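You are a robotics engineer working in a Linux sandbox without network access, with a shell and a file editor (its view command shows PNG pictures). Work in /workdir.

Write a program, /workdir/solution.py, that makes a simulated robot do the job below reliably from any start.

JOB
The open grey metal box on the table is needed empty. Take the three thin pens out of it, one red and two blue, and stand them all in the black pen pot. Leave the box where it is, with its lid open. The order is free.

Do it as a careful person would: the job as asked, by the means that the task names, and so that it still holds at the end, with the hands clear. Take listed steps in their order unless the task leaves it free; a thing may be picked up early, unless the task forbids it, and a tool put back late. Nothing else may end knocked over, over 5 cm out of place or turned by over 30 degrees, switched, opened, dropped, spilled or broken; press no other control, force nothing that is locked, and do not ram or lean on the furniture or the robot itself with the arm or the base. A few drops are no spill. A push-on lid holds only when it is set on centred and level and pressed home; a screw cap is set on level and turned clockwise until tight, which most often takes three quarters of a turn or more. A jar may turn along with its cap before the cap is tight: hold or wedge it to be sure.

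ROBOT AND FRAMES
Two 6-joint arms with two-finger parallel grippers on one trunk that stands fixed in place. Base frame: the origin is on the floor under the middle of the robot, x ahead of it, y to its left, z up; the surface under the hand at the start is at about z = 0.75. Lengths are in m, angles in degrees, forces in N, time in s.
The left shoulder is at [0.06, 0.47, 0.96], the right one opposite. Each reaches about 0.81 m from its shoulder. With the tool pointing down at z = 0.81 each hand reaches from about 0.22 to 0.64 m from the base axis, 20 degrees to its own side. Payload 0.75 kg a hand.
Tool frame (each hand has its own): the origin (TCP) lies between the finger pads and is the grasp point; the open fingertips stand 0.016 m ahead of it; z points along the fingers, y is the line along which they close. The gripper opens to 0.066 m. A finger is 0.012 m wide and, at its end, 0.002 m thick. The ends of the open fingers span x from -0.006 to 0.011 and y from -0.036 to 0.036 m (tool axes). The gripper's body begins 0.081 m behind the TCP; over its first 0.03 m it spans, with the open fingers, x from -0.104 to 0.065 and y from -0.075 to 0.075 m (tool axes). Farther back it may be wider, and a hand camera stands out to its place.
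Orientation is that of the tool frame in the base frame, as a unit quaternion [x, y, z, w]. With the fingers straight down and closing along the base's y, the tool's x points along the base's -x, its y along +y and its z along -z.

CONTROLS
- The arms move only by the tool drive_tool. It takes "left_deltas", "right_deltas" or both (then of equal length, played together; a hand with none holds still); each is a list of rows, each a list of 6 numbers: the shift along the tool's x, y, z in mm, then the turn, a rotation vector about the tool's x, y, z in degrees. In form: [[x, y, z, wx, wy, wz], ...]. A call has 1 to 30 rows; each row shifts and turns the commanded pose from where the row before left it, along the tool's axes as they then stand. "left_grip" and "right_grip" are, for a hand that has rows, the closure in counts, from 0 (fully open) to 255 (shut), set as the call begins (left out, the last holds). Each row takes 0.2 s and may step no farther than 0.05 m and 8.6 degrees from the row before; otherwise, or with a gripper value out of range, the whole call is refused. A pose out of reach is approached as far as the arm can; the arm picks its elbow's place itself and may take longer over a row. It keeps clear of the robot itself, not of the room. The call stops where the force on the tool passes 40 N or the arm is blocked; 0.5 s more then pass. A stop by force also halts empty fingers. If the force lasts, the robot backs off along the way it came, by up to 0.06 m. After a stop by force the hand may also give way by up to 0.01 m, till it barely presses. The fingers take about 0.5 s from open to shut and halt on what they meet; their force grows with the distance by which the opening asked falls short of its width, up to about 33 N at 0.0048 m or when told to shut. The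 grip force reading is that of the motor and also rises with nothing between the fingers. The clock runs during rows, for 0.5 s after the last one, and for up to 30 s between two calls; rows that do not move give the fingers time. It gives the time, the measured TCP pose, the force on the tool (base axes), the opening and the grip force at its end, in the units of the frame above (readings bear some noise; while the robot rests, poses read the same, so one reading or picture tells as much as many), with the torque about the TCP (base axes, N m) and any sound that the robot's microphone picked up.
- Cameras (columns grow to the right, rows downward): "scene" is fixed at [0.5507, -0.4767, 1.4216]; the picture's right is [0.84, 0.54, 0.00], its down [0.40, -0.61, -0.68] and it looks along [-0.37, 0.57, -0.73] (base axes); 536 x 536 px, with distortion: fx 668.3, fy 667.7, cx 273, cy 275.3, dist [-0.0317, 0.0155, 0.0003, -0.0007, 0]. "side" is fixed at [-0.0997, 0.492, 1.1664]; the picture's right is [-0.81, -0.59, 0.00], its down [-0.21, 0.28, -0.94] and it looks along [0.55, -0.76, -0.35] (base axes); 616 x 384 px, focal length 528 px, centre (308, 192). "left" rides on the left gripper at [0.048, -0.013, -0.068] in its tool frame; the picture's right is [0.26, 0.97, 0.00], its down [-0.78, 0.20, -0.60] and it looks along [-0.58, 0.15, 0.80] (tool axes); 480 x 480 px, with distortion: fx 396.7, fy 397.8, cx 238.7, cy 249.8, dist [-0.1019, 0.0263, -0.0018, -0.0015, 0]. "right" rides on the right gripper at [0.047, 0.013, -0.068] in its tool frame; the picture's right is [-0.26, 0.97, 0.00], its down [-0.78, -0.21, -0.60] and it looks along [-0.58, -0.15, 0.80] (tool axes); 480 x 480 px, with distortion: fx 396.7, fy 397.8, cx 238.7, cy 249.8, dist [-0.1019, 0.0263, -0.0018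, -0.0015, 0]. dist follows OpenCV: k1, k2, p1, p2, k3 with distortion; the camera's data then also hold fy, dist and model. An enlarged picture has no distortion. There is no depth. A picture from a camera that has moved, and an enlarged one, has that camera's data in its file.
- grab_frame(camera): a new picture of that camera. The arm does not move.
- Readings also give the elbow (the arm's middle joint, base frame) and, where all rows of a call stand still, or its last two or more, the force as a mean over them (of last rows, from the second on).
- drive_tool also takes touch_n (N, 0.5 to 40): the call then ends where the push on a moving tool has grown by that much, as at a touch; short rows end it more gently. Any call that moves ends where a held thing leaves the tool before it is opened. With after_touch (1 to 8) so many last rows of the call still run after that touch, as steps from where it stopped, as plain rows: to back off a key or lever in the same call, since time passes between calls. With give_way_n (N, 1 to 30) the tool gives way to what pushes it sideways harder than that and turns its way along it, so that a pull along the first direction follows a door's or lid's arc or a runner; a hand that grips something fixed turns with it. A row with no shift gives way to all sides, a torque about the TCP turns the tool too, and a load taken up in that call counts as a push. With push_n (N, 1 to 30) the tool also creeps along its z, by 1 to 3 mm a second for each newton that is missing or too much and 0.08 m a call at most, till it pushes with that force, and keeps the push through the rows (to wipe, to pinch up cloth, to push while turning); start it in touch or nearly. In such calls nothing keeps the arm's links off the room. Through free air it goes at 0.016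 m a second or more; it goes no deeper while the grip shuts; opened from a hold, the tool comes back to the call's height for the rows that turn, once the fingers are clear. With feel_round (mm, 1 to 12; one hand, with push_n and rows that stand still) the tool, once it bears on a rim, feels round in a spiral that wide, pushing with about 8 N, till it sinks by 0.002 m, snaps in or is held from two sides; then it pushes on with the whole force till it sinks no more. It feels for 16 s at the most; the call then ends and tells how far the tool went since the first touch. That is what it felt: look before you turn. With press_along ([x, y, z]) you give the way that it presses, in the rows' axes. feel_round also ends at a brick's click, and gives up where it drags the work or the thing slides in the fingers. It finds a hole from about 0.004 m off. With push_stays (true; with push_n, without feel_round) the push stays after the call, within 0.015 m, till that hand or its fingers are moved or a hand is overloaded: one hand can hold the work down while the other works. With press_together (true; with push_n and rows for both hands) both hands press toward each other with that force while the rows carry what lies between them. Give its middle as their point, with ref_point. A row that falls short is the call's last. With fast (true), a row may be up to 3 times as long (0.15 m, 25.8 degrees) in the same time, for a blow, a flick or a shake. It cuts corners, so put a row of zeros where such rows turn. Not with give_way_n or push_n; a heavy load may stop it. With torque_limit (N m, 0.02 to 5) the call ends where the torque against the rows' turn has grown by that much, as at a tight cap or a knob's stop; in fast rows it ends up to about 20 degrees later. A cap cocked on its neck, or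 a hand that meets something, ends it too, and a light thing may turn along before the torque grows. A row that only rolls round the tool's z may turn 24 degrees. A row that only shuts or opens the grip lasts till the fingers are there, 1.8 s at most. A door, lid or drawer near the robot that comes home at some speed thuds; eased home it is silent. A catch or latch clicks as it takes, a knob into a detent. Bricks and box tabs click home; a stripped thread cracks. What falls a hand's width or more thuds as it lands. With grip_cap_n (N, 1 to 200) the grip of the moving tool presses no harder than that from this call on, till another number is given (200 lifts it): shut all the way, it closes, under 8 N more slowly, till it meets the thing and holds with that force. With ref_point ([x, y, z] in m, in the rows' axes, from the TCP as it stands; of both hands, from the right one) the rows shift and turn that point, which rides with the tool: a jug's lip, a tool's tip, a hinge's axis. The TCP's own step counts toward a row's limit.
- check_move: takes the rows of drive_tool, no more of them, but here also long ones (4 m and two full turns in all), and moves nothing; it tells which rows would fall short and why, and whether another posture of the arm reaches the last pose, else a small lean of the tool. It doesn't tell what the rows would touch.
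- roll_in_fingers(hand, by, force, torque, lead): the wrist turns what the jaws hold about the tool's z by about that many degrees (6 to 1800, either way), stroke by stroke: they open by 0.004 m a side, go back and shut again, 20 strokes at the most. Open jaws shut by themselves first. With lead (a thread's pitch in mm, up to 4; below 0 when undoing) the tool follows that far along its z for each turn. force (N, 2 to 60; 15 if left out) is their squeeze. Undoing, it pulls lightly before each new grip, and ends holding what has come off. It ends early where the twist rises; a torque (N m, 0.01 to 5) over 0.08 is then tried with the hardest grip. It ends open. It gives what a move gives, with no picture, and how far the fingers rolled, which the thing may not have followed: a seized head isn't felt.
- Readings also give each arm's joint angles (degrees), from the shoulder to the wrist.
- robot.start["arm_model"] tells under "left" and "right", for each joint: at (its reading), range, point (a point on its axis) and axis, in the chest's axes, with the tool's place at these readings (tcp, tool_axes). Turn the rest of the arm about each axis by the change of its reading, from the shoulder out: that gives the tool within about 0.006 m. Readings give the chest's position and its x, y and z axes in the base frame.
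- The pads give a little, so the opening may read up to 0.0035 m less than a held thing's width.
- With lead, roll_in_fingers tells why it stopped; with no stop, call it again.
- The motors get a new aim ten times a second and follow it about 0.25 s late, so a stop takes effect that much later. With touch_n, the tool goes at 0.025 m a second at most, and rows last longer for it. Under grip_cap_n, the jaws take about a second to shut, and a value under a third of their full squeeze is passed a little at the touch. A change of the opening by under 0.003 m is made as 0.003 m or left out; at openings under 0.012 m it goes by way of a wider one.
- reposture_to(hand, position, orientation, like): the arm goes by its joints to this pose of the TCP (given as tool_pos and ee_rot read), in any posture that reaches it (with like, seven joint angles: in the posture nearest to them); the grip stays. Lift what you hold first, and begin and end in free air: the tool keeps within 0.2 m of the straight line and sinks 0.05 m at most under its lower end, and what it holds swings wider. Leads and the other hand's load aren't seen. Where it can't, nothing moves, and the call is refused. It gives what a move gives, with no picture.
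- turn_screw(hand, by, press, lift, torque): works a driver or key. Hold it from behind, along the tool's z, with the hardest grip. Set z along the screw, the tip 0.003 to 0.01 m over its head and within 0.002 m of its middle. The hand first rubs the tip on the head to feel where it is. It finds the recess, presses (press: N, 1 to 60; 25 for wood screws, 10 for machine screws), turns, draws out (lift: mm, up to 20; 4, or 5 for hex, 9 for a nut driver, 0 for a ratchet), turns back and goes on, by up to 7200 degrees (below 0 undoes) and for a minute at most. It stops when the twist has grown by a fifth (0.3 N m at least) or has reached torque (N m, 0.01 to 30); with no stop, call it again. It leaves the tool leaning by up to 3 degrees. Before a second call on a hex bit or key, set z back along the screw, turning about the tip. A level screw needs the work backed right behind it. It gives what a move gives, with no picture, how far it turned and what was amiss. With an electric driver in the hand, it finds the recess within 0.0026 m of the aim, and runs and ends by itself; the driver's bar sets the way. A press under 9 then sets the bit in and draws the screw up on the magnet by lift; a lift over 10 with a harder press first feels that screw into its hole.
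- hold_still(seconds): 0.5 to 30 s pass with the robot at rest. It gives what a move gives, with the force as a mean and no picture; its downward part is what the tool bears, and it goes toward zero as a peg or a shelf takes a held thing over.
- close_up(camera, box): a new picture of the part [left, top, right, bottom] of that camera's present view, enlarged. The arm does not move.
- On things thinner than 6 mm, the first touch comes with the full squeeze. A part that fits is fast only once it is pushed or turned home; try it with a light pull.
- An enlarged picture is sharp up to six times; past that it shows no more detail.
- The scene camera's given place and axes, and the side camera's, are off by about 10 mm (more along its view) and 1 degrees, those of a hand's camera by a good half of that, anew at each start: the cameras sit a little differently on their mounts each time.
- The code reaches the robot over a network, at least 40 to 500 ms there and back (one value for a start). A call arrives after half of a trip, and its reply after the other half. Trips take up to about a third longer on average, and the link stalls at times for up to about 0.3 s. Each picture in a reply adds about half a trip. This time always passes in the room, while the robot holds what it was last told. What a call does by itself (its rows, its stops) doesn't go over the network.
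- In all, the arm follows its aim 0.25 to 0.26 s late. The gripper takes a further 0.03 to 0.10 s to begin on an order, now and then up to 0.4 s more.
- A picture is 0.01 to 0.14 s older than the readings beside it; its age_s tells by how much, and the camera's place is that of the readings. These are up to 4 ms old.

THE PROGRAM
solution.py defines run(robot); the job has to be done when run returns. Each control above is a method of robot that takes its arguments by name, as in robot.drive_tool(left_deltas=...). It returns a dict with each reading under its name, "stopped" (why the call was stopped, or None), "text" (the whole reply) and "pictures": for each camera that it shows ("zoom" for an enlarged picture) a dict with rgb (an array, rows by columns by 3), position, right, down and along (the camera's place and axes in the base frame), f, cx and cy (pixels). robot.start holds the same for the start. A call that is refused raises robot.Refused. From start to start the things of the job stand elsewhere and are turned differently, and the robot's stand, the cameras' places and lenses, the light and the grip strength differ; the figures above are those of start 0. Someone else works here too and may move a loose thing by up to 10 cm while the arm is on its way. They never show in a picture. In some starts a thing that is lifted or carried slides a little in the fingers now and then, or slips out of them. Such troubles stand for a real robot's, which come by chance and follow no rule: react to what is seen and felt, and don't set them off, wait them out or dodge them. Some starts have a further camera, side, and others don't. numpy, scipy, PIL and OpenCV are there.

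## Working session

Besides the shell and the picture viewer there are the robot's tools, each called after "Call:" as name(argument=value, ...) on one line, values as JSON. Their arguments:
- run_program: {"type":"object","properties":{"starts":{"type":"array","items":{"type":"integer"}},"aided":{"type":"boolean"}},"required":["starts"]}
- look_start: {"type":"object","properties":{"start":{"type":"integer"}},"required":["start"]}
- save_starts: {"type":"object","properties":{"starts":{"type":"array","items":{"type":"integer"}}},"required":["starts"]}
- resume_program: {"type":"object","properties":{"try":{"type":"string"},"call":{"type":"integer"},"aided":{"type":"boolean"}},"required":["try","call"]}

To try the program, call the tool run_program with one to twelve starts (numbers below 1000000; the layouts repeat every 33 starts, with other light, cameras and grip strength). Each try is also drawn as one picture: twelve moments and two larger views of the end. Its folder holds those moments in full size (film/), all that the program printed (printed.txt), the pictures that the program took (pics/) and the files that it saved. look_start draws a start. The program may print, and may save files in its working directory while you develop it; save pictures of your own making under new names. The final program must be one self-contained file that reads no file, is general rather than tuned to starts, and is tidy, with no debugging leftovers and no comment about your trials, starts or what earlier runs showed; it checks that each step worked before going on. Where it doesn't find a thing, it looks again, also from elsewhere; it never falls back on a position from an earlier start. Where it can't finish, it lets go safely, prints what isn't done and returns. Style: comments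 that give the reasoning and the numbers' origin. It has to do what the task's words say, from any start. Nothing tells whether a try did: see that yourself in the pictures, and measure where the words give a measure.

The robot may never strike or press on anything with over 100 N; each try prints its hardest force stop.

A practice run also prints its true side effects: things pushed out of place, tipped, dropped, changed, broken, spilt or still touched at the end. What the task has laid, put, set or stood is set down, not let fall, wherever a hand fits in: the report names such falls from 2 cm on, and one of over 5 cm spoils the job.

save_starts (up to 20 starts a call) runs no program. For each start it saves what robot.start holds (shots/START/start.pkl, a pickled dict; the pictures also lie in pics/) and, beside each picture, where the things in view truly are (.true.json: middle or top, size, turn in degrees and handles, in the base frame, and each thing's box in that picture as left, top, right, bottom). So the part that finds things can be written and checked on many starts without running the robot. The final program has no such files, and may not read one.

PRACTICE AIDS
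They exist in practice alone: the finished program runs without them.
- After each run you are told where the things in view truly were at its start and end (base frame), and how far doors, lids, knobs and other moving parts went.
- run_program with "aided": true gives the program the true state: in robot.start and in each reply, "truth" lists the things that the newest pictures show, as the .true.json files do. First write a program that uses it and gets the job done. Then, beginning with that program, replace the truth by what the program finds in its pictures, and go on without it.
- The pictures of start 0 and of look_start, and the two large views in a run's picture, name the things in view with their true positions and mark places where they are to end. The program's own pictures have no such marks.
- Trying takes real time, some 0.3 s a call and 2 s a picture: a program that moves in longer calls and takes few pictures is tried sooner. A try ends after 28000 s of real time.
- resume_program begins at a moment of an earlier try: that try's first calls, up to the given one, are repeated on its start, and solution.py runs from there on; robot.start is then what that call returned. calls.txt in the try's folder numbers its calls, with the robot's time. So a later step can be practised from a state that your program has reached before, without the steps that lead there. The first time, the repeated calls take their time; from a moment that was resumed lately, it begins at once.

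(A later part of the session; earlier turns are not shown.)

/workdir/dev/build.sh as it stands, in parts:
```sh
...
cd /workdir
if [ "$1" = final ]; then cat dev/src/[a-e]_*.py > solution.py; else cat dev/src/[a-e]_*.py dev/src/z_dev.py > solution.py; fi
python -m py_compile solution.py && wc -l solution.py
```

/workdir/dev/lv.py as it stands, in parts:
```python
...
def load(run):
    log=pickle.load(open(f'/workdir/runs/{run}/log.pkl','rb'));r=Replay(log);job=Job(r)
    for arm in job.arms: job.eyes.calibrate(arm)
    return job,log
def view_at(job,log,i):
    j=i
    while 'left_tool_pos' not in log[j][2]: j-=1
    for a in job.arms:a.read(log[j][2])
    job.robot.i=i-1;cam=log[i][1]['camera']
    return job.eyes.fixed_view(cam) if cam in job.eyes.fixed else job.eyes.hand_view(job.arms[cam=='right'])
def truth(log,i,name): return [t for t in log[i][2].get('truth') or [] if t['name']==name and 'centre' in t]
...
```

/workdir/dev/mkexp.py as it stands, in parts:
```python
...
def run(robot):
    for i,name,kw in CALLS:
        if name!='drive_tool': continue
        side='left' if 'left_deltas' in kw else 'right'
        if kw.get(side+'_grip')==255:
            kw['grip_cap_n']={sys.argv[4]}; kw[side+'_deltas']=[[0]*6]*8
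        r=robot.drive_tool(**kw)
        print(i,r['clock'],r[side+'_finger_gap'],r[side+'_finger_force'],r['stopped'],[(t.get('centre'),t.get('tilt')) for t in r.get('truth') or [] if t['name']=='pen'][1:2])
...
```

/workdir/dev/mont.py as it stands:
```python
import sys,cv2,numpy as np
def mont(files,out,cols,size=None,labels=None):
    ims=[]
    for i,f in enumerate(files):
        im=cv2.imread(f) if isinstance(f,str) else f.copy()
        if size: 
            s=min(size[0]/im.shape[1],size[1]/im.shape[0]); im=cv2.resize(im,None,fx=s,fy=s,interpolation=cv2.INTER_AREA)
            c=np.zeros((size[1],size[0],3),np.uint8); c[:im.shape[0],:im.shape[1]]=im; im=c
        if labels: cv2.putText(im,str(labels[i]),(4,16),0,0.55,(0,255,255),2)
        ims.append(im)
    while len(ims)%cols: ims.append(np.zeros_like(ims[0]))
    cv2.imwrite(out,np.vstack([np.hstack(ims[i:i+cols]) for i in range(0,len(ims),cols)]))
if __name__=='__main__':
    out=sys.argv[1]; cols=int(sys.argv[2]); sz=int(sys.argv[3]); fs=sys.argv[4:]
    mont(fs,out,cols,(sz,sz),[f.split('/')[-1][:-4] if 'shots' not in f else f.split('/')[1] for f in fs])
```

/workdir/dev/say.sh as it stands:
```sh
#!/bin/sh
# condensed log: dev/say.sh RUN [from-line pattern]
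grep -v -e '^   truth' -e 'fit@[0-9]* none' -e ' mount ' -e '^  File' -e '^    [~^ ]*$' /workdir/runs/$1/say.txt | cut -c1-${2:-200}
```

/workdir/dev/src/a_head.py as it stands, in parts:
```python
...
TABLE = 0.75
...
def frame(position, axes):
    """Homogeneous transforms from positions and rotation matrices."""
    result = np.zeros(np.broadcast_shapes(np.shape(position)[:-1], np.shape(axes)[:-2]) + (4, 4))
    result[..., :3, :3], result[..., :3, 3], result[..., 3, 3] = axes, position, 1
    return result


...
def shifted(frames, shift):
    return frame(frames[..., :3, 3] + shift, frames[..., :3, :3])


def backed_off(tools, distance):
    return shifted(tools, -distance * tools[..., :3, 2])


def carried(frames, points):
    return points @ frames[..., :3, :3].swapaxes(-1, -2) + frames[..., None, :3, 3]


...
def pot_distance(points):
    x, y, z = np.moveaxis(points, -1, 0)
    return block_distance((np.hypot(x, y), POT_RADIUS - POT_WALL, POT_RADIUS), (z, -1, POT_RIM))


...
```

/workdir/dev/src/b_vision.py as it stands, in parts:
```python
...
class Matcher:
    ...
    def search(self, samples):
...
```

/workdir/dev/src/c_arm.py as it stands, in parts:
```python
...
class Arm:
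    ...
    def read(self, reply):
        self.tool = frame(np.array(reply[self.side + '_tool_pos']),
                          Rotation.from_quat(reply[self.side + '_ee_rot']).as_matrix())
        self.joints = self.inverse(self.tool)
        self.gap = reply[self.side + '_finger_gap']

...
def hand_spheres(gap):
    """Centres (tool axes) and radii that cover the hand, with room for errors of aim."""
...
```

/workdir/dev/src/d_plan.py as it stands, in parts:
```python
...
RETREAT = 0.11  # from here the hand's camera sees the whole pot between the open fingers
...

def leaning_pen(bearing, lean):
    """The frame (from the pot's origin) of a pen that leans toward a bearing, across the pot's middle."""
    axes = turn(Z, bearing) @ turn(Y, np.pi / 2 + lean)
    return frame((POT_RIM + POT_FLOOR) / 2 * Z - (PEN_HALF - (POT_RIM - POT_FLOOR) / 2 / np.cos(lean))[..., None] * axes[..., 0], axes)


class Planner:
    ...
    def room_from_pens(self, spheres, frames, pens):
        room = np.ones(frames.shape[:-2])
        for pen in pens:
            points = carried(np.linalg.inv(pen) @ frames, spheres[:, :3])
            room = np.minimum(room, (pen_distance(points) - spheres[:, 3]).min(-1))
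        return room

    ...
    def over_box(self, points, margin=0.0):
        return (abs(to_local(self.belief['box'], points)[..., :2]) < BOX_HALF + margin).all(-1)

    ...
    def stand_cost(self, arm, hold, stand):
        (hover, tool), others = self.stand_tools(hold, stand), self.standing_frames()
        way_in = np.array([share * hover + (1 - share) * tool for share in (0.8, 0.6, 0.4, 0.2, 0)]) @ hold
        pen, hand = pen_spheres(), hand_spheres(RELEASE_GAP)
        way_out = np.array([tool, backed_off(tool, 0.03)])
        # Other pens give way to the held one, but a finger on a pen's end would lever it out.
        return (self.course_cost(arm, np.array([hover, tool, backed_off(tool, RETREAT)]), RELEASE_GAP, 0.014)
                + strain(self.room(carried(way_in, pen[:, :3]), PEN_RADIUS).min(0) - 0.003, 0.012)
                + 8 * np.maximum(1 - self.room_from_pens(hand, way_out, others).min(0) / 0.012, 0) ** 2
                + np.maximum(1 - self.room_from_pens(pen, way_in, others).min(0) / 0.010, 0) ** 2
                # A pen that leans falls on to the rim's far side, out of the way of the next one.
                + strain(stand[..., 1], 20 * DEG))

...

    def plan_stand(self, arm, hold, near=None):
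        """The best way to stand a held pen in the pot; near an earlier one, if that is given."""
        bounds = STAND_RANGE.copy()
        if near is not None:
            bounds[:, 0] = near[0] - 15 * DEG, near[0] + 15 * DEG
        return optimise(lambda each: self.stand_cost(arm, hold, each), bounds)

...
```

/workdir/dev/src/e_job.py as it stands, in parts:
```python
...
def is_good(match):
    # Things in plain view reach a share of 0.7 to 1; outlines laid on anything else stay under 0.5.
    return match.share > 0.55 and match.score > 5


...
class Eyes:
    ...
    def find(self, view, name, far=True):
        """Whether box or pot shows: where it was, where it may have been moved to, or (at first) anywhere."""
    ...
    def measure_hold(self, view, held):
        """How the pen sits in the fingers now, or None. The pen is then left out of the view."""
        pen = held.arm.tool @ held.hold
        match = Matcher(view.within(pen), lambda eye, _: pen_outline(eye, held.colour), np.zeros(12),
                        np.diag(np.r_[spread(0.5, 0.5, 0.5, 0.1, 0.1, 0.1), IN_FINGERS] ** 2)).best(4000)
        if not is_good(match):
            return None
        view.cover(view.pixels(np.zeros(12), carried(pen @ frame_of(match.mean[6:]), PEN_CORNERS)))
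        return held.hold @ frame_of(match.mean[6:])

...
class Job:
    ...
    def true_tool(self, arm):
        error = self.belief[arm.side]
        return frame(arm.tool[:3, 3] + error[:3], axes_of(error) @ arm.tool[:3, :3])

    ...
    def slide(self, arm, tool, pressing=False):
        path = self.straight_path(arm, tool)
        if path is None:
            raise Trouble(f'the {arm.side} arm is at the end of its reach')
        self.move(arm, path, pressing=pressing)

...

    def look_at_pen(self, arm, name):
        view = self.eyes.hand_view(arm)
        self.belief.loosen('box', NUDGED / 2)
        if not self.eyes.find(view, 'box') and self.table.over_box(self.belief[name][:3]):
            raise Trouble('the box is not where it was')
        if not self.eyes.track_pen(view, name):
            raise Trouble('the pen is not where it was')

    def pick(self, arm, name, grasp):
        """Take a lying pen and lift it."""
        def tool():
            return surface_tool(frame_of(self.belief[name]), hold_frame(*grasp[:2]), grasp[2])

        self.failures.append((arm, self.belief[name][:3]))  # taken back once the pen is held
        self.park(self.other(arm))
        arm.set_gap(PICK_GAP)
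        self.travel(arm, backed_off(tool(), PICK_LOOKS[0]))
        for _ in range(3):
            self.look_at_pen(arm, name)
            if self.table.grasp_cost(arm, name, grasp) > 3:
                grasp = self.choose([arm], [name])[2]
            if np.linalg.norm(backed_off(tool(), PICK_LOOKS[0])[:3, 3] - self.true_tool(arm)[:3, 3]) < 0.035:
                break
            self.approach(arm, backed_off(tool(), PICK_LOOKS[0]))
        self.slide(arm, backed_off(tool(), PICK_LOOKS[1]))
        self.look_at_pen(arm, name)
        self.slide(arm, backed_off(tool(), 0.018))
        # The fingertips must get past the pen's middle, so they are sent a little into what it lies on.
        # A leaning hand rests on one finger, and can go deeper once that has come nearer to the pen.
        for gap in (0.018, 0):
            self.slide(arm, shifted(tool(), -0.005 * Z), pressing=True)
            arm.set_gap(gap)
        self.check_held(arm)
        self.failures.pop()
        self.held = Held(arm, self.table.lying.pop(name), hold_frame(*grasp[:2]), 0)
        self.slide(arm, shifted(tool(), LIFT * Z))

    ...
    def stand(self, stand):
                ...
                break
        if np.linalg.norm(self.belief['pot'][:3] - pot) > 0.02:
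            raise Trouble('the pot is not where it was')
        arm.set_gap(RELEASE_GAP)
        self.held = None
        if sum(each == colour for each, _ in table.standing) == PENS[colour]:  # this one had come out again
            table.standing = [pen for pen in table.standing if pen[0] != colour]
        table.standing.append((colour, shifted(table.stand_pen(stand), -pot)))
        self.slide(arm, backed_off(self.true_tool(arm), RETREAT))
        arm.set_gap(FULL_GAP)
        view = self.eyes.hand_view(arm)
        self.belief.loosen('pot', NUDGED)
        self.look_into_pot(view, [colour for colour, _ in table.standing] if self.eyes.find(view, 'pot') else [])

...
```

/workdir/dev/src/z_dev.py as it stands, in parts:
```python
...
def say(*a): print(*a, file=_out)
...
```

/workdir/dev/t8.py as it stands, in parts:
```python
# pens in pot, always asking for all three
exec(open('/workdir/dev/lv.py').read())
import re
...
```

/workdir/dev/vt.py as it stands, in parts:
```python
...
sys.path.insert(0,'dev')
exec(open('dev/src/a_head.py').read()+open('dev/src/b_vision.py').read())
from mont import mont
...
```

Call:
run_program(starts=[6,7,8,9,10,11,12,13], aided=true)

```text
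start 6: the program ran to its end; ended at 293 s after 136 calls; force stops 0; side effects: none; picture: runs/015_start6/film.png
truly, at the start (base frame, m): pen middle [0.496, 0.0, 0.759], turned 0.0 degrees; pen pot top [0.471, -0.235, 0.754], turned 134.0 degrees; pen middle [0.496, 0.05, 0.759], turned 0.0 degrees; pen middle [0.496, 0.1, 0.759], turned 0.0 degrees; cash box hook middle [0.405, 0.139, 0.782], turned to 70.0 degrees (shut 0.0, open 70.0); pen pot middle [0.471, -0.235, 0.799], turned 134.0 degrees; cash box middle [0.498, 0.05, 0.776], turned -90.0 degrees; cash box lid middle [0.626, 0.05, 0.883], turned to 105.0 degrees (shut 0.0, open 105.0)
truly, at the end (base frame, m): pen middle [0.48, -0.229, 0.813], turned 152.0 degrees; pen pot top [0.471, -0.235, 0.754], turned 134.0 degrees; pen middle [0.473, -0.24, 0.813], turned 154.0 degrees; pen middle [0.475, -0.253, 0.822], turned 166.0 degrees
truly, parts that move: cash box hook turns from 0 (shut) to 70 (open) degrees: 70 at the start, 70 to 70 on the way, 70 at the end; cash box lid turns from 0 (shut) to 105 (open) degrees: 105 at the start, 105 to 105 on the way, 105 at the end
calls 136 clock 293 real 341 r9/8.7/-0.9 r18/9.3/-0.8 l-9/11.5/-2.0 r-3/11.2/-0.6 [0, 5, 3]

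start 7: the program ran to its end; ended at 238 s after 111 calls; force stops 0; side effects: none; picture: runs/015_start7/film.png
truly, at the start (base frame, m): pen middle [0.45, 0.125, 0.759], turned 0.0 degrees; pen pot top [0.484, -0.061, 0.754], turned -158.0 degrees; pen middle [0.45, 0.175, 0.759], turned 0.0 degrees; pen middle [0.45, 0.225, 0.759], turned 0.0 degrees; cash box hook middle [0.359, 0.264, 0.782], turned to 70.0 degrees (shut 0.0, open 70.0); cash box lid middle [0.58, 0.175, 0.883], turned to 105.0 degrees (shut 0.0, open 105.0); cash box middle [0.452, 0.175, 0.776], turned -90.0 degrees; pen pot middle [0.484, -0.061, 0.799], turned -158.0 degrees
truly, at the end (base frame, m): pen middle [0.492, -0.058, 0.812], turned 166.0 degrees; pen pot top [0.485, -0.06, 0.754], turned -157.0 degrees; pen middle [0.489, -0.071, 0.814], turned 173.0 degrees; pen middle [0.501, -0.043, 0.816], turned 150.0 degrees; cash box hook middle [0.359, 0.263, 0.782], turned to 70.0 degrees (shut 0.0, open 70.0)
truly, parts that move: cash box hook turns from 0 (shut) to 70 (open) degrees: 70 at the start, 70 to 70 on the way, 70 at the end; cash box lid turns from 0 (shut) to 105 (open) degrees: 105 at the start, 105 to 105 on the way, 105 at the end
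calls 111 clock 238 real 286 l1/10.6/-1.9 l-2/9.1/0.7 l2/11.4/-1.8 [0, 2, 3]

start 8: the program ran to its end; ended at 289 s after 112 calls; force stops 0; side effects: none; picture: runs/015_start8/film.png
truly, at the start (base frame, m): pen middle [0.5, 0.189, 0.759], turned 0.0 degrees; pen pot top [0.438, 0.037, 0.754], turned -128.0 degrees; pen middle [0.5, 0.239, 0.759], turned 0.0 degrees; pen middle [0.5, 0.289, 0.759], turned 0.0 degrees; cash box hook middle [0.409, 0.328, 0.782], turned to 70.0 degrees (shut 0.0, open 70.0); pen pot middle [0.438, 0.037, 0.799], turned -128.0 degrees; cash box middle [0.502, 0.239, 0.776], turned -90.0 degrees; cash box lid middle [0.63, 0.239, 0.883], turned to 105.0 degrees (shut 0.0, open 105.0)
truly, at the end (base frame, m): pen middle [0.443, 0.037, 0.813], turned 141.0 degrees; pen pot top [0.438, 0.037, 0.754], turned -128.0 degrees; pen middle [0.431, 0.05, 0.814], turned -134.0 degrees; pen middle [0.451, 0.045, 0.814], turned 145.0 degrees; cash box lid middle [0.631, 0.239, 0.883], turned to 105.0 degrees (shut 0.0, open 105.0); cash box hook middle [0.409, 0.328, 0.782], turned to 70.0 degrees (shut 0.0, open 70.0); cash box middle [0.502, 0.239, 0.776], turned -90.0 degrees
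truly, parts that move: cash box hook turns from 0 (shut) to 70 (open) degrees: 70 at the start, 70 to 70 on the way, 70 at the end; cash box lid turns from 0 (shut) to 105 (open) degrees: 105 at the start, 105 to 105 on the way, 105 at the end
calls 112 clock 289 real 333 l0/11.4/-1.0 l2/11.6/-0.3 l-0/11.4/-0.9 [1, 1, 1]

start 9: the program ran to its end; ended at 262 s after 123 calls; force stops 0; side effects: none; picture: runs/015_start9/film.png
truly, at the start (base frame, m): pen middle [0.45, 0.192, 0.759], turned 0.0 degrees; pen pot top [0.347, 0.004, 0.754], turned 165.0 degrees; pen middle [0.45, 0.242, 0.759], turned 0.0 degrees; pen middle [0.45, 0.292, 0.759], turned 0.0 degrees; pen pot middle [0.347, 0.004, 0.799], turned 165.0 degrees; cash box hook middle [0.359, 0.331, 0.782], turned to 70.0 degrees (shut 0.0, open 70.0); cash box lid middle [0.58, 0.242, 0.883], turned to 105.0 degrees (shut 0.0, open 105.0); cash box middle [0.452, 0.242, 0.776], turned -90.0 degrees
truly, at the end (base frame, m): pen middle [0.349, 0.004, 0.816], turned 100.0 degrees; pen pot top [0.347, 0.004, 0.754], turned 165.0 degrees; pen middle [0.339, -0.003, 0.814], turned 103.0 degrees; pen middle [0.358, -0.002, 0.813], turned 88.0 degrees; cash box hook middle [0.361, 0.325, 0.782], turned to 70.0 degrees (shut 0.0, open 70.0); cash box lid middle [0.584, 0.24, 0.883], turned to 105.0 degrees (shut 0.0, open 105.0); cash box middle [0.455, 0.237, 0.776], turned -89.0 degrees
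truly, parts that move: cash box hook turns from 0 (shut) to 70 (open) degrees: 70 at the start, 70 to 70 on the way, 70 at the end; cash box lid turns from 0 (shut) to 105 (open) degrees: 105 at the start, 105 to 105 on the way, 105 at the end
calls 123 clock 262 real 300 l-0/10.8/-0.9 l-0/10.1/-0.9 l-7/8.6/-1.3 [-1, 1, -2] ['26:LOST']

start 10: the program ran to its end; ended at 263 s after 122 calls; force stops 0; side effects: none; picture: runs/015_start10/film.png
truly, at the start (base frame, m): pen middle [0.45, 0.118, 0.759], turned 0.0 degrees; pen pot top [0.365, -0.035, 0.754], turned 132.0 degrees; pen middle [0.45, 0.168, 0.759], turned 0.0 degrees; pen middle [0.45, 0.218, 0.759], turned 0.0 degrees; pen pot middle [0.365, -0.035, 0.799], turned 132.0 degrees; cash box hook middle [0.359, 0.257, 0.782], turned to 70.0 degrees (shut 0.0, open 70.0); cash box lid middle [0.58, 0.168, 0.883], turned to 105.0 degrees (shut 0.0, open 105.0); cash box middle [0.452, 0.168, 0.776], turned -90.0 degrees
truly, at the end (base frame, m): pen middle [0.367, -0.046, 0.814], turned 163.0 degrees; pen pot top [0.365, -0.035, 0.754], turned 132.0 degrees; pen middle [0.372, -0.033, 0.812], turned 156.0 degrees; pen middle [0.35, -0.029, 0.814], turned 47.0 degrees; cash box lid middle [0.581, 0.168, 0.883], turned to 105.0 degrees (shut 0.0, open 105.0); cash box hook middle [0.36, 0.257, 0.782], turned to 70.0 degrees (shut 0.0, open 70.0); cash box middle [0.452, 0.168, 0.776], turned -90.0 degrees
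truly, parts that move: cash box hook turns from 0 (shut) to 70 (open) degrees: 70 at the start, 70 to 70 on the way, 70 at the end; cash box lid turns from 0 (shut) to 105 (open) degrees: 105 at the start, 105 to 105 on the way, 105 at the end
calls 122 clock 263 real 307 l-1/11.2/-1.1 l4/11.9/-1.4 l3/11.9/-1.8 [-2, -2, -1] ['21:the box is not where it was']

start 11: the program ran to its end; ended at 260 s after 109 calls; force stops 0; side effects: none; picture: runs/015_start11/film.png
truly, at the start (base frame, m): pen middle [0.358, 0.0, 0.759], turned 0.0 degrees; pen pot top [0.418, -0.224, 0.754], turned 3.0 degrees; pen middle [0.358, 0.05, 0.759], turned 0.0 degrees; pen middle [0.358, 0.1, 0.759], turned 0.0 degrees; cash box lid middle [0.488, 0.05, 0.883], turned to 105.0 degrees (shut 0.0, open 105.0); cash box hook middle [0.267, 0.139, 0.782], turned to 70.0 degrees (shut 0.0, open 70.0); cash box middle [0.36, 0.05, 0.776], turned -90.0 degrees; pen pot middle [0.418, -0.224, 0.799], turned 3.0 degrees; small flat parcel middle [0.626, -0.445, 0.761], turned -108.0 degrees
truly, at the end (base frame, m): pen middle [0.42, -0.217, 0.812], turned -147.0 degrees; pen pot top [0.418, -0.224, 0.754], turned 3.0 degrees; pen middle [0.443, -0.221, 0.822], turned -110.0 degrees; pen middle [0.409, -0.228, 0.813], turned -44.0 degrees; pen pot middle [0.418, -0.224, 0.799], turned 3.0 degrees
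truly, parts that move: cash box lid turns from 0 (shut) to 105 (open) degrees: 105 at the start, 105 to 105 on the way, 105 at the end; cash box hook turns from 0 (shut) to 70 (open) degrees: 70 at the start, 70 to 70 on the way, 70 at the end
calls 109 clock 260 real 300 r1/10.8/-1.2 r10/9.0/-0.8 r16/9.0/-0.9 [7, 7, 4]

start 12: the program ran to its end; ended at 227 s after 110 calls; force stops 0; side effects: none; picture: runs/015_start12/film.png
truly, at the start (base frame, m): pen middle [0.45, 0.196, 0.759], turned 0.0 degrees; pen pot top [0.545, -0.068, 0.754], turned -139.0 degrees; pen middle [0.45, 0.246, 0.759], turned 0.0 degrees; pen middle [0.45, 0.296, 0.759], turned 0.0 degrees; cash box hook middle [0.359, 0.335, 0.782], turned to 70.0 degrees (shut 0.0, open 70.0); cash box middle [0.452, 0.246, 0.776], turned -90.0 degrees; cash box lid middle [0.58, 0.246, 0.883], turned to 105.0 degrees (shut 0.0, open 105.0); pen pot middle [0.545, -0.068, 0.799], turned -139.0 degrees
truly, at the end (base frame, m): pen middle [0.535, -0.082, 0.814], turned 133.0 degrees; pen pot top [0.543, -0.067, 0.754], turned -140.0 degrees; pen middle [0.557, -0.065, 0.814], turned 118.0 degrees; pen middle [0.545, -0.073, 0.812], turned 126.0 degrees; cash box hook middle [0.365, 0.327, 0.782], turned to 70.0 degrees (shut 0.0, open 70.0); cash box lid middle [0.589, 0.245, 0.883], turned to 105.0 degrees (shut 0.0, open 105.0); cash box middle [0.46, 0.241, 0.776], turned -88.0 degrees; long flat parcel middle [0.686, -0.457, 0.814], turned -54.0 degrees
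truly, parts that move: cash box hook turns from 0 (shut) to 70 (open) degrees: 70 at the start, 70 to 70 on the way, 70 at the end; cash box lid turns from 0 (shut) to 105 (open) degrees: 105 at the start, 105 to 105 on the way, 105 at the end
calls 110 clock 226 real 274 l3/11.5/0.0 l-7/11.5/0.0 l9/11.8/-0.1 [2, 5, 3]

start 13: the program ran to its end; ended at 244 s after 111 calls; force stops 0; side effects: none; picture: runs/015_start13/film.png
truly, at the start (base frame, m): pen middle [0.416, 0.1, 0.759], turned 0.0 degrees; pen pot top [0.377, -0.156, 0.754], turned -66.0 degrees; pen middle [0.416, 0.15, 0.759], turned 0.0 degrees; pen middle [0.416, 0.2, 0.759], turned 0.0 degrees; pen pot middle [0.377, -0.156, 0.799], turned -66.0 degrees; cash box hook middle [0.325, 0.239, 0.782], turned to 70.0 degrees (shut 0.0, open 70.0); cash box lid middle [0.546, 0.15, 0.883], turned to 105.0 degrees (shut 0.0, open 105.0); cash box middle [0.418, 0.15, 0.776], turned -90.0 degrees
truly, at the end (base frame, m): pen middle [0.38, -0.153, 0.812], turned 111.0 degrees; pen pot top [0.374, -0.149, 0.754], turned -64.0 degrees; pen middle [0.366, -0.158, 0.814], turned 120.0 degrees; pen middle [0.391, -0.149, 0.814], turned 110.0 degrees; cash box hook middle [0.326, 0.238, 0.782], turned to 70.0 degrees (shut 0.0, open 70.0); long flat parcel middle [0.686, -0.357, 0.814], turned -54.0 degrees; small flat parcel middle [0.626, -0.345, 0.761], turned -108.0 degrees; square parcel middle [0.648, -0.531, 0.77], turned -95.0 degrees; pen pot middle [0.374, -0.149, 0.799], turned -64.0 degrees; red basket middle [0.71, -0.41, 0.81], turned -90.0 degrees
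truly, parts that move: cash box hook turns from 0 (shut) to 70 (open) degrees: 70 at the start, 70 to 70 on the way, 70 at the end; cash box lid turns from 0 (shut) to 105 (open) degrees: 105 at the start, 105 to 105 on the way, 105 at the end
calls 111 clock 244 real 280 l-1/8.9/0.5 l1/11.8/-1.5 l-1/9.2/0.9 [-1, 3, -3]
```

```bash
cd /workdir; cat > dev/mv.py <<'E'
import pickle,sys,numpy as np,re
for run in sys.argv[1:]:
    log=pickle.load(open(f'/workdir/runs/{run}/log.pkl','rb'));txt=open(f'/workdir/runs/{run}/say.txt').read()
    last={}
    for i,(n,kw,r) in enumerate(log):
        for t in r.get('truth') or []:
            if t['name'] in('cash box','pen pot') and 'centre' in t:
                c=np.array(t['centre'])*1e3
                if t['name'] in last and np.abs(c-last[t['name']][1]).max()>1.5:
                    m=re.search(rf'(go|gap)@{i} .*',txt)
                    print(run,t['name'],last[t['name']][0],'->',i,(c-last[t['name']][1]).round(),re.sub(r'dq.*F','F',m.group(0))[:120] if m else n)
                last[t['name']]=(i,c)
E
python dev/mv.py 015_start12 015_start9 015_start13 014_start7 014_start5; dev/say.sh 015_start10 170 | grep -B7 -m1 TROUBLE; grep -A3 put_away runs/015_start12/say.txt | grep fit@ | cut -c1-150
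```

```text
015_start12 cash box 52 -> 53 [ 3. -2.  0.] go@53 left n2 p [404.1 251.5 771.9] err [ 0.3 -0.2  9.2] F [-12.3, 7.7, 24.8] gap 0.0326
015_start12 cash box 53 -> 54 [ 5. -3.  0.] gap@54 left 0.018 -> 0.0192
015_start12 pen pot 104 -> 105 [-2.  1.  0.] go@105 left n8 p [443.8 -24.6 899.9] err [-0.2 -0.2 -1.3] F [10.4, -15.1, -6.9] gap 0.024
015_start9 cash box 98 -> 99 [ 2. -2.  0.] gap@99 left 0.018 -> 0.0187
015_start13 pen pot 105 -> 106 [-3.  7.  0.] go@106 left n8 p [279.3 -79.4 906.3] err [ 3.4  3.  -2.5] F [4.3, -18.2, -8.5] gap 0.0241
014_start7 pen pot 74 -> 75 [-2.  2.  0.] go@75 left n8 p [383.6 -27.1 902.9] err [ 2.3  3.1 -6.6] F [7.7, -16.6, -6.9] gap 0.0243
014_start7 cash box 84 -> 85 [ 3. -2.  0.] go@85 left n2 p [408.4 170.6 771.5] err [ 4.4 -3.4  7. ] F [-12.3, 8.4, 13.5] gap 0.0312
014_start5 pen pot 61 -> 62 [-2.  0.  0.] go@62 left n8 p [490.   -6.  905.4] err [ 1.4 -1.3  4.2] F [13.3, -13.5, -9.5] gap 0.0244
014_start5 cash box 104 -> 105 [-3.  0.  0.] go@105 left n6 p [444.1 150.1 849. ] err [-5.   0.2 -3.1] F [1.5, 1.3, -9.1] gap 0.009
   fit@19 left light line sc 14.0 sh 0.72 chi 0.9 cam [0.3 0.1 3.5 0.  1.  0.8] obj [442.7 166.4 750.   -0.   -0.   -4.9]
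   fit@19 left dark step sc 13.8 sh 0.87 chi 2.4 cam [-0.8  0.3  2.   0.6 -2.8  4.1] obj [456.8 221.1 759.2  -0.    0.   -1.4]
   plan_pick left pen 2 False [  6.3 -43.1  -5.6] cost 0.39
   CHOSE left pen 2 blue [456.8 221.1 759.2  -0.    0.   -1.4] [  6.3 -43.1  -5.6]
   go@20 left n5 p [409.3 228.3 827.4] err [-1.4 -0.7 -2. ] dq [-0.1  0.2  0.2 -0.2 -0.2 -0.3] q [-33  23 106  -6  45 -24] lead [ 0.1  0.9  0.1 -0.3 -0.3  0.3] F [2.2, -2
   fit@21 left light line sc 4.5 sh 0.53 chi 1.3 cam [-0.7  1.3  1.3 -0.7 -2.4  3.9] obj [464.3 170.2 749.9  -0.   -0.    0.3]
   fit@21 left light line sc 5.1 sh 0.56 chi 1.4 cam [-0.9  0.6 -0.9 -0.8 -2.8  3.6] obj [462.  167.8 749.9   0.   -0.    0.2]
[21] TROUBLE the box is not where it was
   fit@28 none 2.7 0.76
   fit@58 left red step sc 3.0 sh 0.92 chi 1.9 cam [ 0.  -0.2 -0.1 -0.   0.  -0. ] obj [-0.   2.   2.6  0.  -3.5  2. ]
   fit@89 left dark step sc 5.8 sh 0.96 chi 1.1 cam [ 0.  -0.1  0.  -0.   0.  -0. ] obj [-0.4  1.3 -0.1  0.  -3.8 -1.1]
```

```bash
cd /workdir; cat > dev/t9.py <<'E'
exec(open('/workdir/dev/lv.py').read())
import re
for a in sys.argv[1:]:
    run,i=a.split(':');i=int(i)
    log=pickle.load(open(f'/workdir/runs/{run}/log.pkl','rb'))
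    txt=open(f'/workdir/runs/{run}/say.txt').read()
    print(run,[l for l in txt[:txt.index(f'go@{i} ')].split('\n') if 'plan_stand' in l][-1])
    for k in range(i-4,i+1):
        r=log[k][2]
        side='left' if 'left_deltas' in log[i][1] else 'right'
        pot=np.array(truth(log,k,'pen pot')[0]['centre'])*[1,1,0]+[0,0,TABLE]
        s=''
        if side+'_tool_pos' in r:
            T=frame(np.array(r[side+'_tool_pos']),Rotation.from_quat(r[side+'_ee_rot']).as_matrix());sp=hand_spheres(r[side+'_finger_gap'])
            s=f"tool {(T[:3,3]-pot)*1e3} z {T[:3,2]} room {(pot_distance(carried(T,sp[:,:3])-pot)-sp[:,3]).min()*1e3:.1f}"
        print(k,s,[(((t['centre']-pot)*1e3).round().astype(int).tolist(),t['yaw']) for t in truth(log,k,'pen') if t['centre'][2]>0.79])
E
python dev/t9.py 015_start13:106 015_start12:105 014_start7:75 014_start5:62; python dev/mont.py /tmp/m.png 3 480 runs/015_start10/v015.jpg runs/015_start10/v019.jpg runs/015_start10/v021.jpg; dev/say.sh 015_start10 170 | grep -B16 -m1 TROUBLE | head -10; ls runs/015_start10/*.jpg | head -9 | tr '\n' ' '
```

```text
015_start13    plan_stand [-218.6    5.5    3.7  -21.1   10.6] cost 2.99
102 tool [-28.6  12.5 104.3] z [ 0.7 -0.6 -0.5] room -1.7 [([5, -5, 62], 111.0), ([-8, 11, 79], 157.0), ([17, -1, 64], 108.0)]
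103 tool [-29.3  12.9 101.7] z [ 0.6 -0.6 -0.5] room -2.7 [([5, -5, 62], 111.0), ([-8, 12, 77], 152.0), ([17, -1, 64], 108.0)]
104  [([5, -5, 62], 111.0), ([-8, 12, 77], 152.0), ([17, -1, 64], 108.0)]
105 tool [-29.4  13.  101.5] z [ 0.6 -0.6 -0.5] room -2.8 [([6, -5, 62], 109.0), ([-10, -10, 64], 117.0), ([17, 0, 64], 108.0)]
106 tool [-94.7  69.6 156.3] z [ 0.6 -0.6 -0.5] room 77.7 [([6, -4, 62], 111.0), ([-8, -9, 64], 120.0), ([17, 0, 64], 110.0)]
015_start12    plan_stand [145.3  13.4  -3.8 -23.   -2.6] cost 1.14
101 tool [-13.2 -15.  120.8] z [ 0.8 -0.5 -0.3] room 11.0 [([-13, -12, 73], 128.0), ([13, 2, 64], 118.0), ([1, -5, 62], 126.0)]
102 tool [-13.2 -15.2 120.8] z [ 0.8 -0.5 -0.3] room 11.0 [([-13, -12, 73], 128.0), ([13, 2, 64], 118.0), ([1, -5, 62], 126.0)]
103  [([-13, -12, 73], 128.0), ([13, 2, 64], 118.0), ([1, -5, 62], 126.0)]
104 tool [-13.2 -15.3 120.8] z [ 0.8 -0.5 -0.3] room 11.4 [([-8, -14, 64], 134.0), ([14, 3, 64], 119.0), ([1, -5, 62], 127.0)]
105 tool [-99.2  42.4 149.9] z [ 0.8 -0.5 -0.3] room 66.6 [([-8, -15, 64], 133.0), ([14, 2, 64], 118.0), ([2, -6, 62], 126.0)]
014_start7    plan_stand [146.1  15.9  -6.9 -23.9   1.7] cost 0.51
71 tool [-15.4 -21.1 117.8] z [ 0.8 -0.5 -0.4] room 8.7 [([-10, -11, 72], 122.0), ([7, 4, 62], 161.0)]
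72 tool [-14.7 -20.2 117.9] z [ 0.8 -0.5 -0.4] room 8.7 [([-10, -10, 72], 123.0), ([7, 4, 62], 161.0)]
73  [([-10, -10, 72], 123.0), ([7, 4, 62], 161.0)]
74 tool [-14.7 -20.3 117.9] z [ 0.8 -0.5 -0.4] room 8.4 [([3, -6, 62], 156.0), ([8, 5, 62], 161.0)]
75 tool [-98.4  31.9 152.9] z [ 0.8 -0.5 -0.4] room 65.0 [([3, -6, 62], 155.0), ([8, 5, 62], 160.0)]
014_start5    plan_stand [-245.2    9.   -14.4   -5.1   20. ] cost 0.97
58 tool [-25.    1.6 119.4] z [ 0.5 -0.8 -0.3] room 7.2 [([-12, 4, 72], 60.0)]
59 tool [-24.3   0.3 119.2] z [ 0.5 -0.8 -0.3] room 6.9 [([-12, 4, 72], 62.0)]
60  [([-12, 4, 72], 62.0)]
61 tool [-24.6   0.2 119. ] z [ 0.5 -0.8 -0.3] room 7.0 [([-3, -5, 62], 75.0)]
62 tool [-72.   91.  155.4] z [ 0.5 -0.8 -0.3] room 77.7 [([-3, -4, 62], 73.0)]
   PENS [('pen 0', 'red', array([464.1, 174.6, 759. ,  -0. ,   0.1,   0.8])), ('pen 1', 'blue', array([464.6, 124.6, 759. ,  -0. ,   0.1,   1.1])), ('pen 2', 'blue', arra
   plan_pick left pen 0 False [  8.7 -47.7  -2. ] cost 0.02
   plan_pick left pen 1 False [ 12.5 -45.4   0.1] cost 0.01
   plan_pick left pen 2 False [  7.2 -49.2   0.6] cost 0.01
   CHOSE left pen 2 blue [463.8 224.6 759.   -0.    0.1   0.9] [  7.2 -49.2   0.6]
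[15 t=33] pick 
   gap@16 left 0.032 -> 0.033
   go@18 left n35 p [400.1 225.1 902. ] err [-1.   2.9  0.9] dq [ 0.1 -0.5  0.5  0.4  0.  -0.4] q [-38  15 102   6  58 -42] lead [-0.4  1.1  0.3  0.1 -0.5 -0.1] F [2.9, -
   fit@19 left light line sc 13.2 sh 0.70 chi 1.5 cam [-1.6  0.6  1.6  0.5 -3.   3.7] obj [464.2 171.6 750.   -0.   -0.    0. ]
   fit@19 left light line sc 14.0 sh 0.72 chi 0.9 cam [0.3 0.1 3.5 0.  1.  0.8] obj [442.7 166.4 750.   -0.   -0.   -4.9]
runs/015_start10/v002.jpg runs/015_start10/v004.jpg runs/015_start10/v006.jpg runs/015_start10/v008.jpg runs/015_start10/v015.jpg runs/015_start10/v019.jpg runs/015_start10/v021.jpg runs/015_start10/v026.jpg runs/015_start10/v030.jpg 
```

View /tmp/m.png

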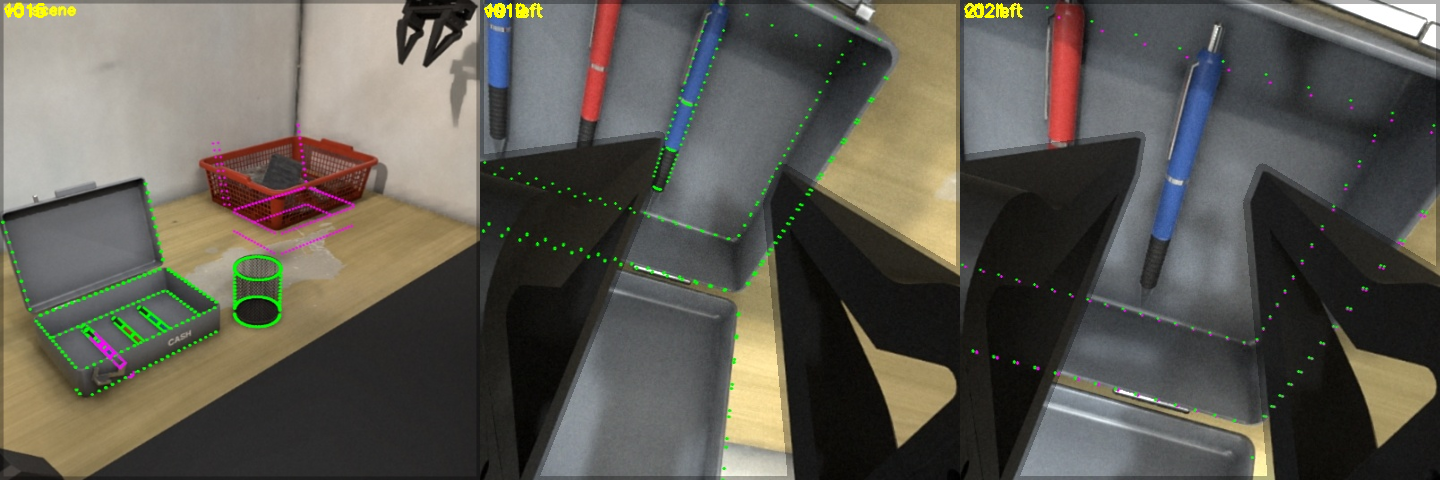

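```bash
cd /workdir; python - <<'E'
def sub(f,a,b,n=1):
    s=open(f).read(); assert s.count(a)>=1,(f,a); open(f,'w').write(s.replace(a,b) if n==0 else s.replace(a,b,n))
H,B,A,D,J,Z=['dev/src/'+n for n in ('a_head.py','b_vision.py','c_arm.py','d_plan.py','e_job.py','z_dev.py')]
sub(J,"""    def look_at_pen(self, arm, name):
""","""    def look_at_pen(self, arm, name, close=False):
""")
sub(J,"""        if not self.eyes.find(view, 'box') and self.table.over_box(self.belief[name][:3]):
""","""        # From close by, too little of the box shows to be sure of it.
        if not self.eyes.find(view, 'box', far=not close) and not close and self.table.over_box(self.belief[name][:3]):
""")
sub(J,"""        self.look_at_pen(arm, name)
        self.slide(arm, backed_off(tool(), 0.018))
""","""        self.look_at_pen(arm, name, close=True)
        self.slide(arm, backed_off(tool(), 0.018))
        self.slide(arm, tool(), pressing=True)
""")
sub(J,"""            self.slide(arm, shifted(tool(), -0.005 * Z), pressing=True)
""","""            self.slide(arm, shifted(self.true_tool(arm), -0.004 * Z), pressing=True)
""")
sub(J,"""        self.slide(arm, backed_off(self.true_tool(arm), RETREAT))
""","""        for tool in way_out(self.true_tool(arm)):
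            self.slide(arm, tool)
""")
sub(D,"""def leaning_pen(""",'''def way_out(tool):
    """Tool frames that lead away from a pen stood in the pot, rising so that the fingers do not drag the rim."""
    return [shifted(backed_off(tool, distance), 0.015 * Z) for distance in (0.01, RETREAT)]


def leaning_pen(''')
sub(D,"""        way_out = np.array([tool, backed_off(tool, 0.03)])
""","""        raised, far = way_out(tool)
        near = np.array([tool, raised, backed_off(raised, 0.025)])
""")
sub(D,"np.array([hover, tool, backed_off(tool, RETREAT)])","np.array([hover, tool, far])")
sub(D,"self.room_from_pens(hand, way_out, others)","self.room_from_pens(hand, near, others)")
sub(J,"""        if not is_good(match):
            return None
        view.cover""","""        if match.share < 0.7 or match.score < 2:  # the fingers hide much of the pen
            return None
        view.cover""")
E
dev/build.sh
```

```text
1553 solution.py
```

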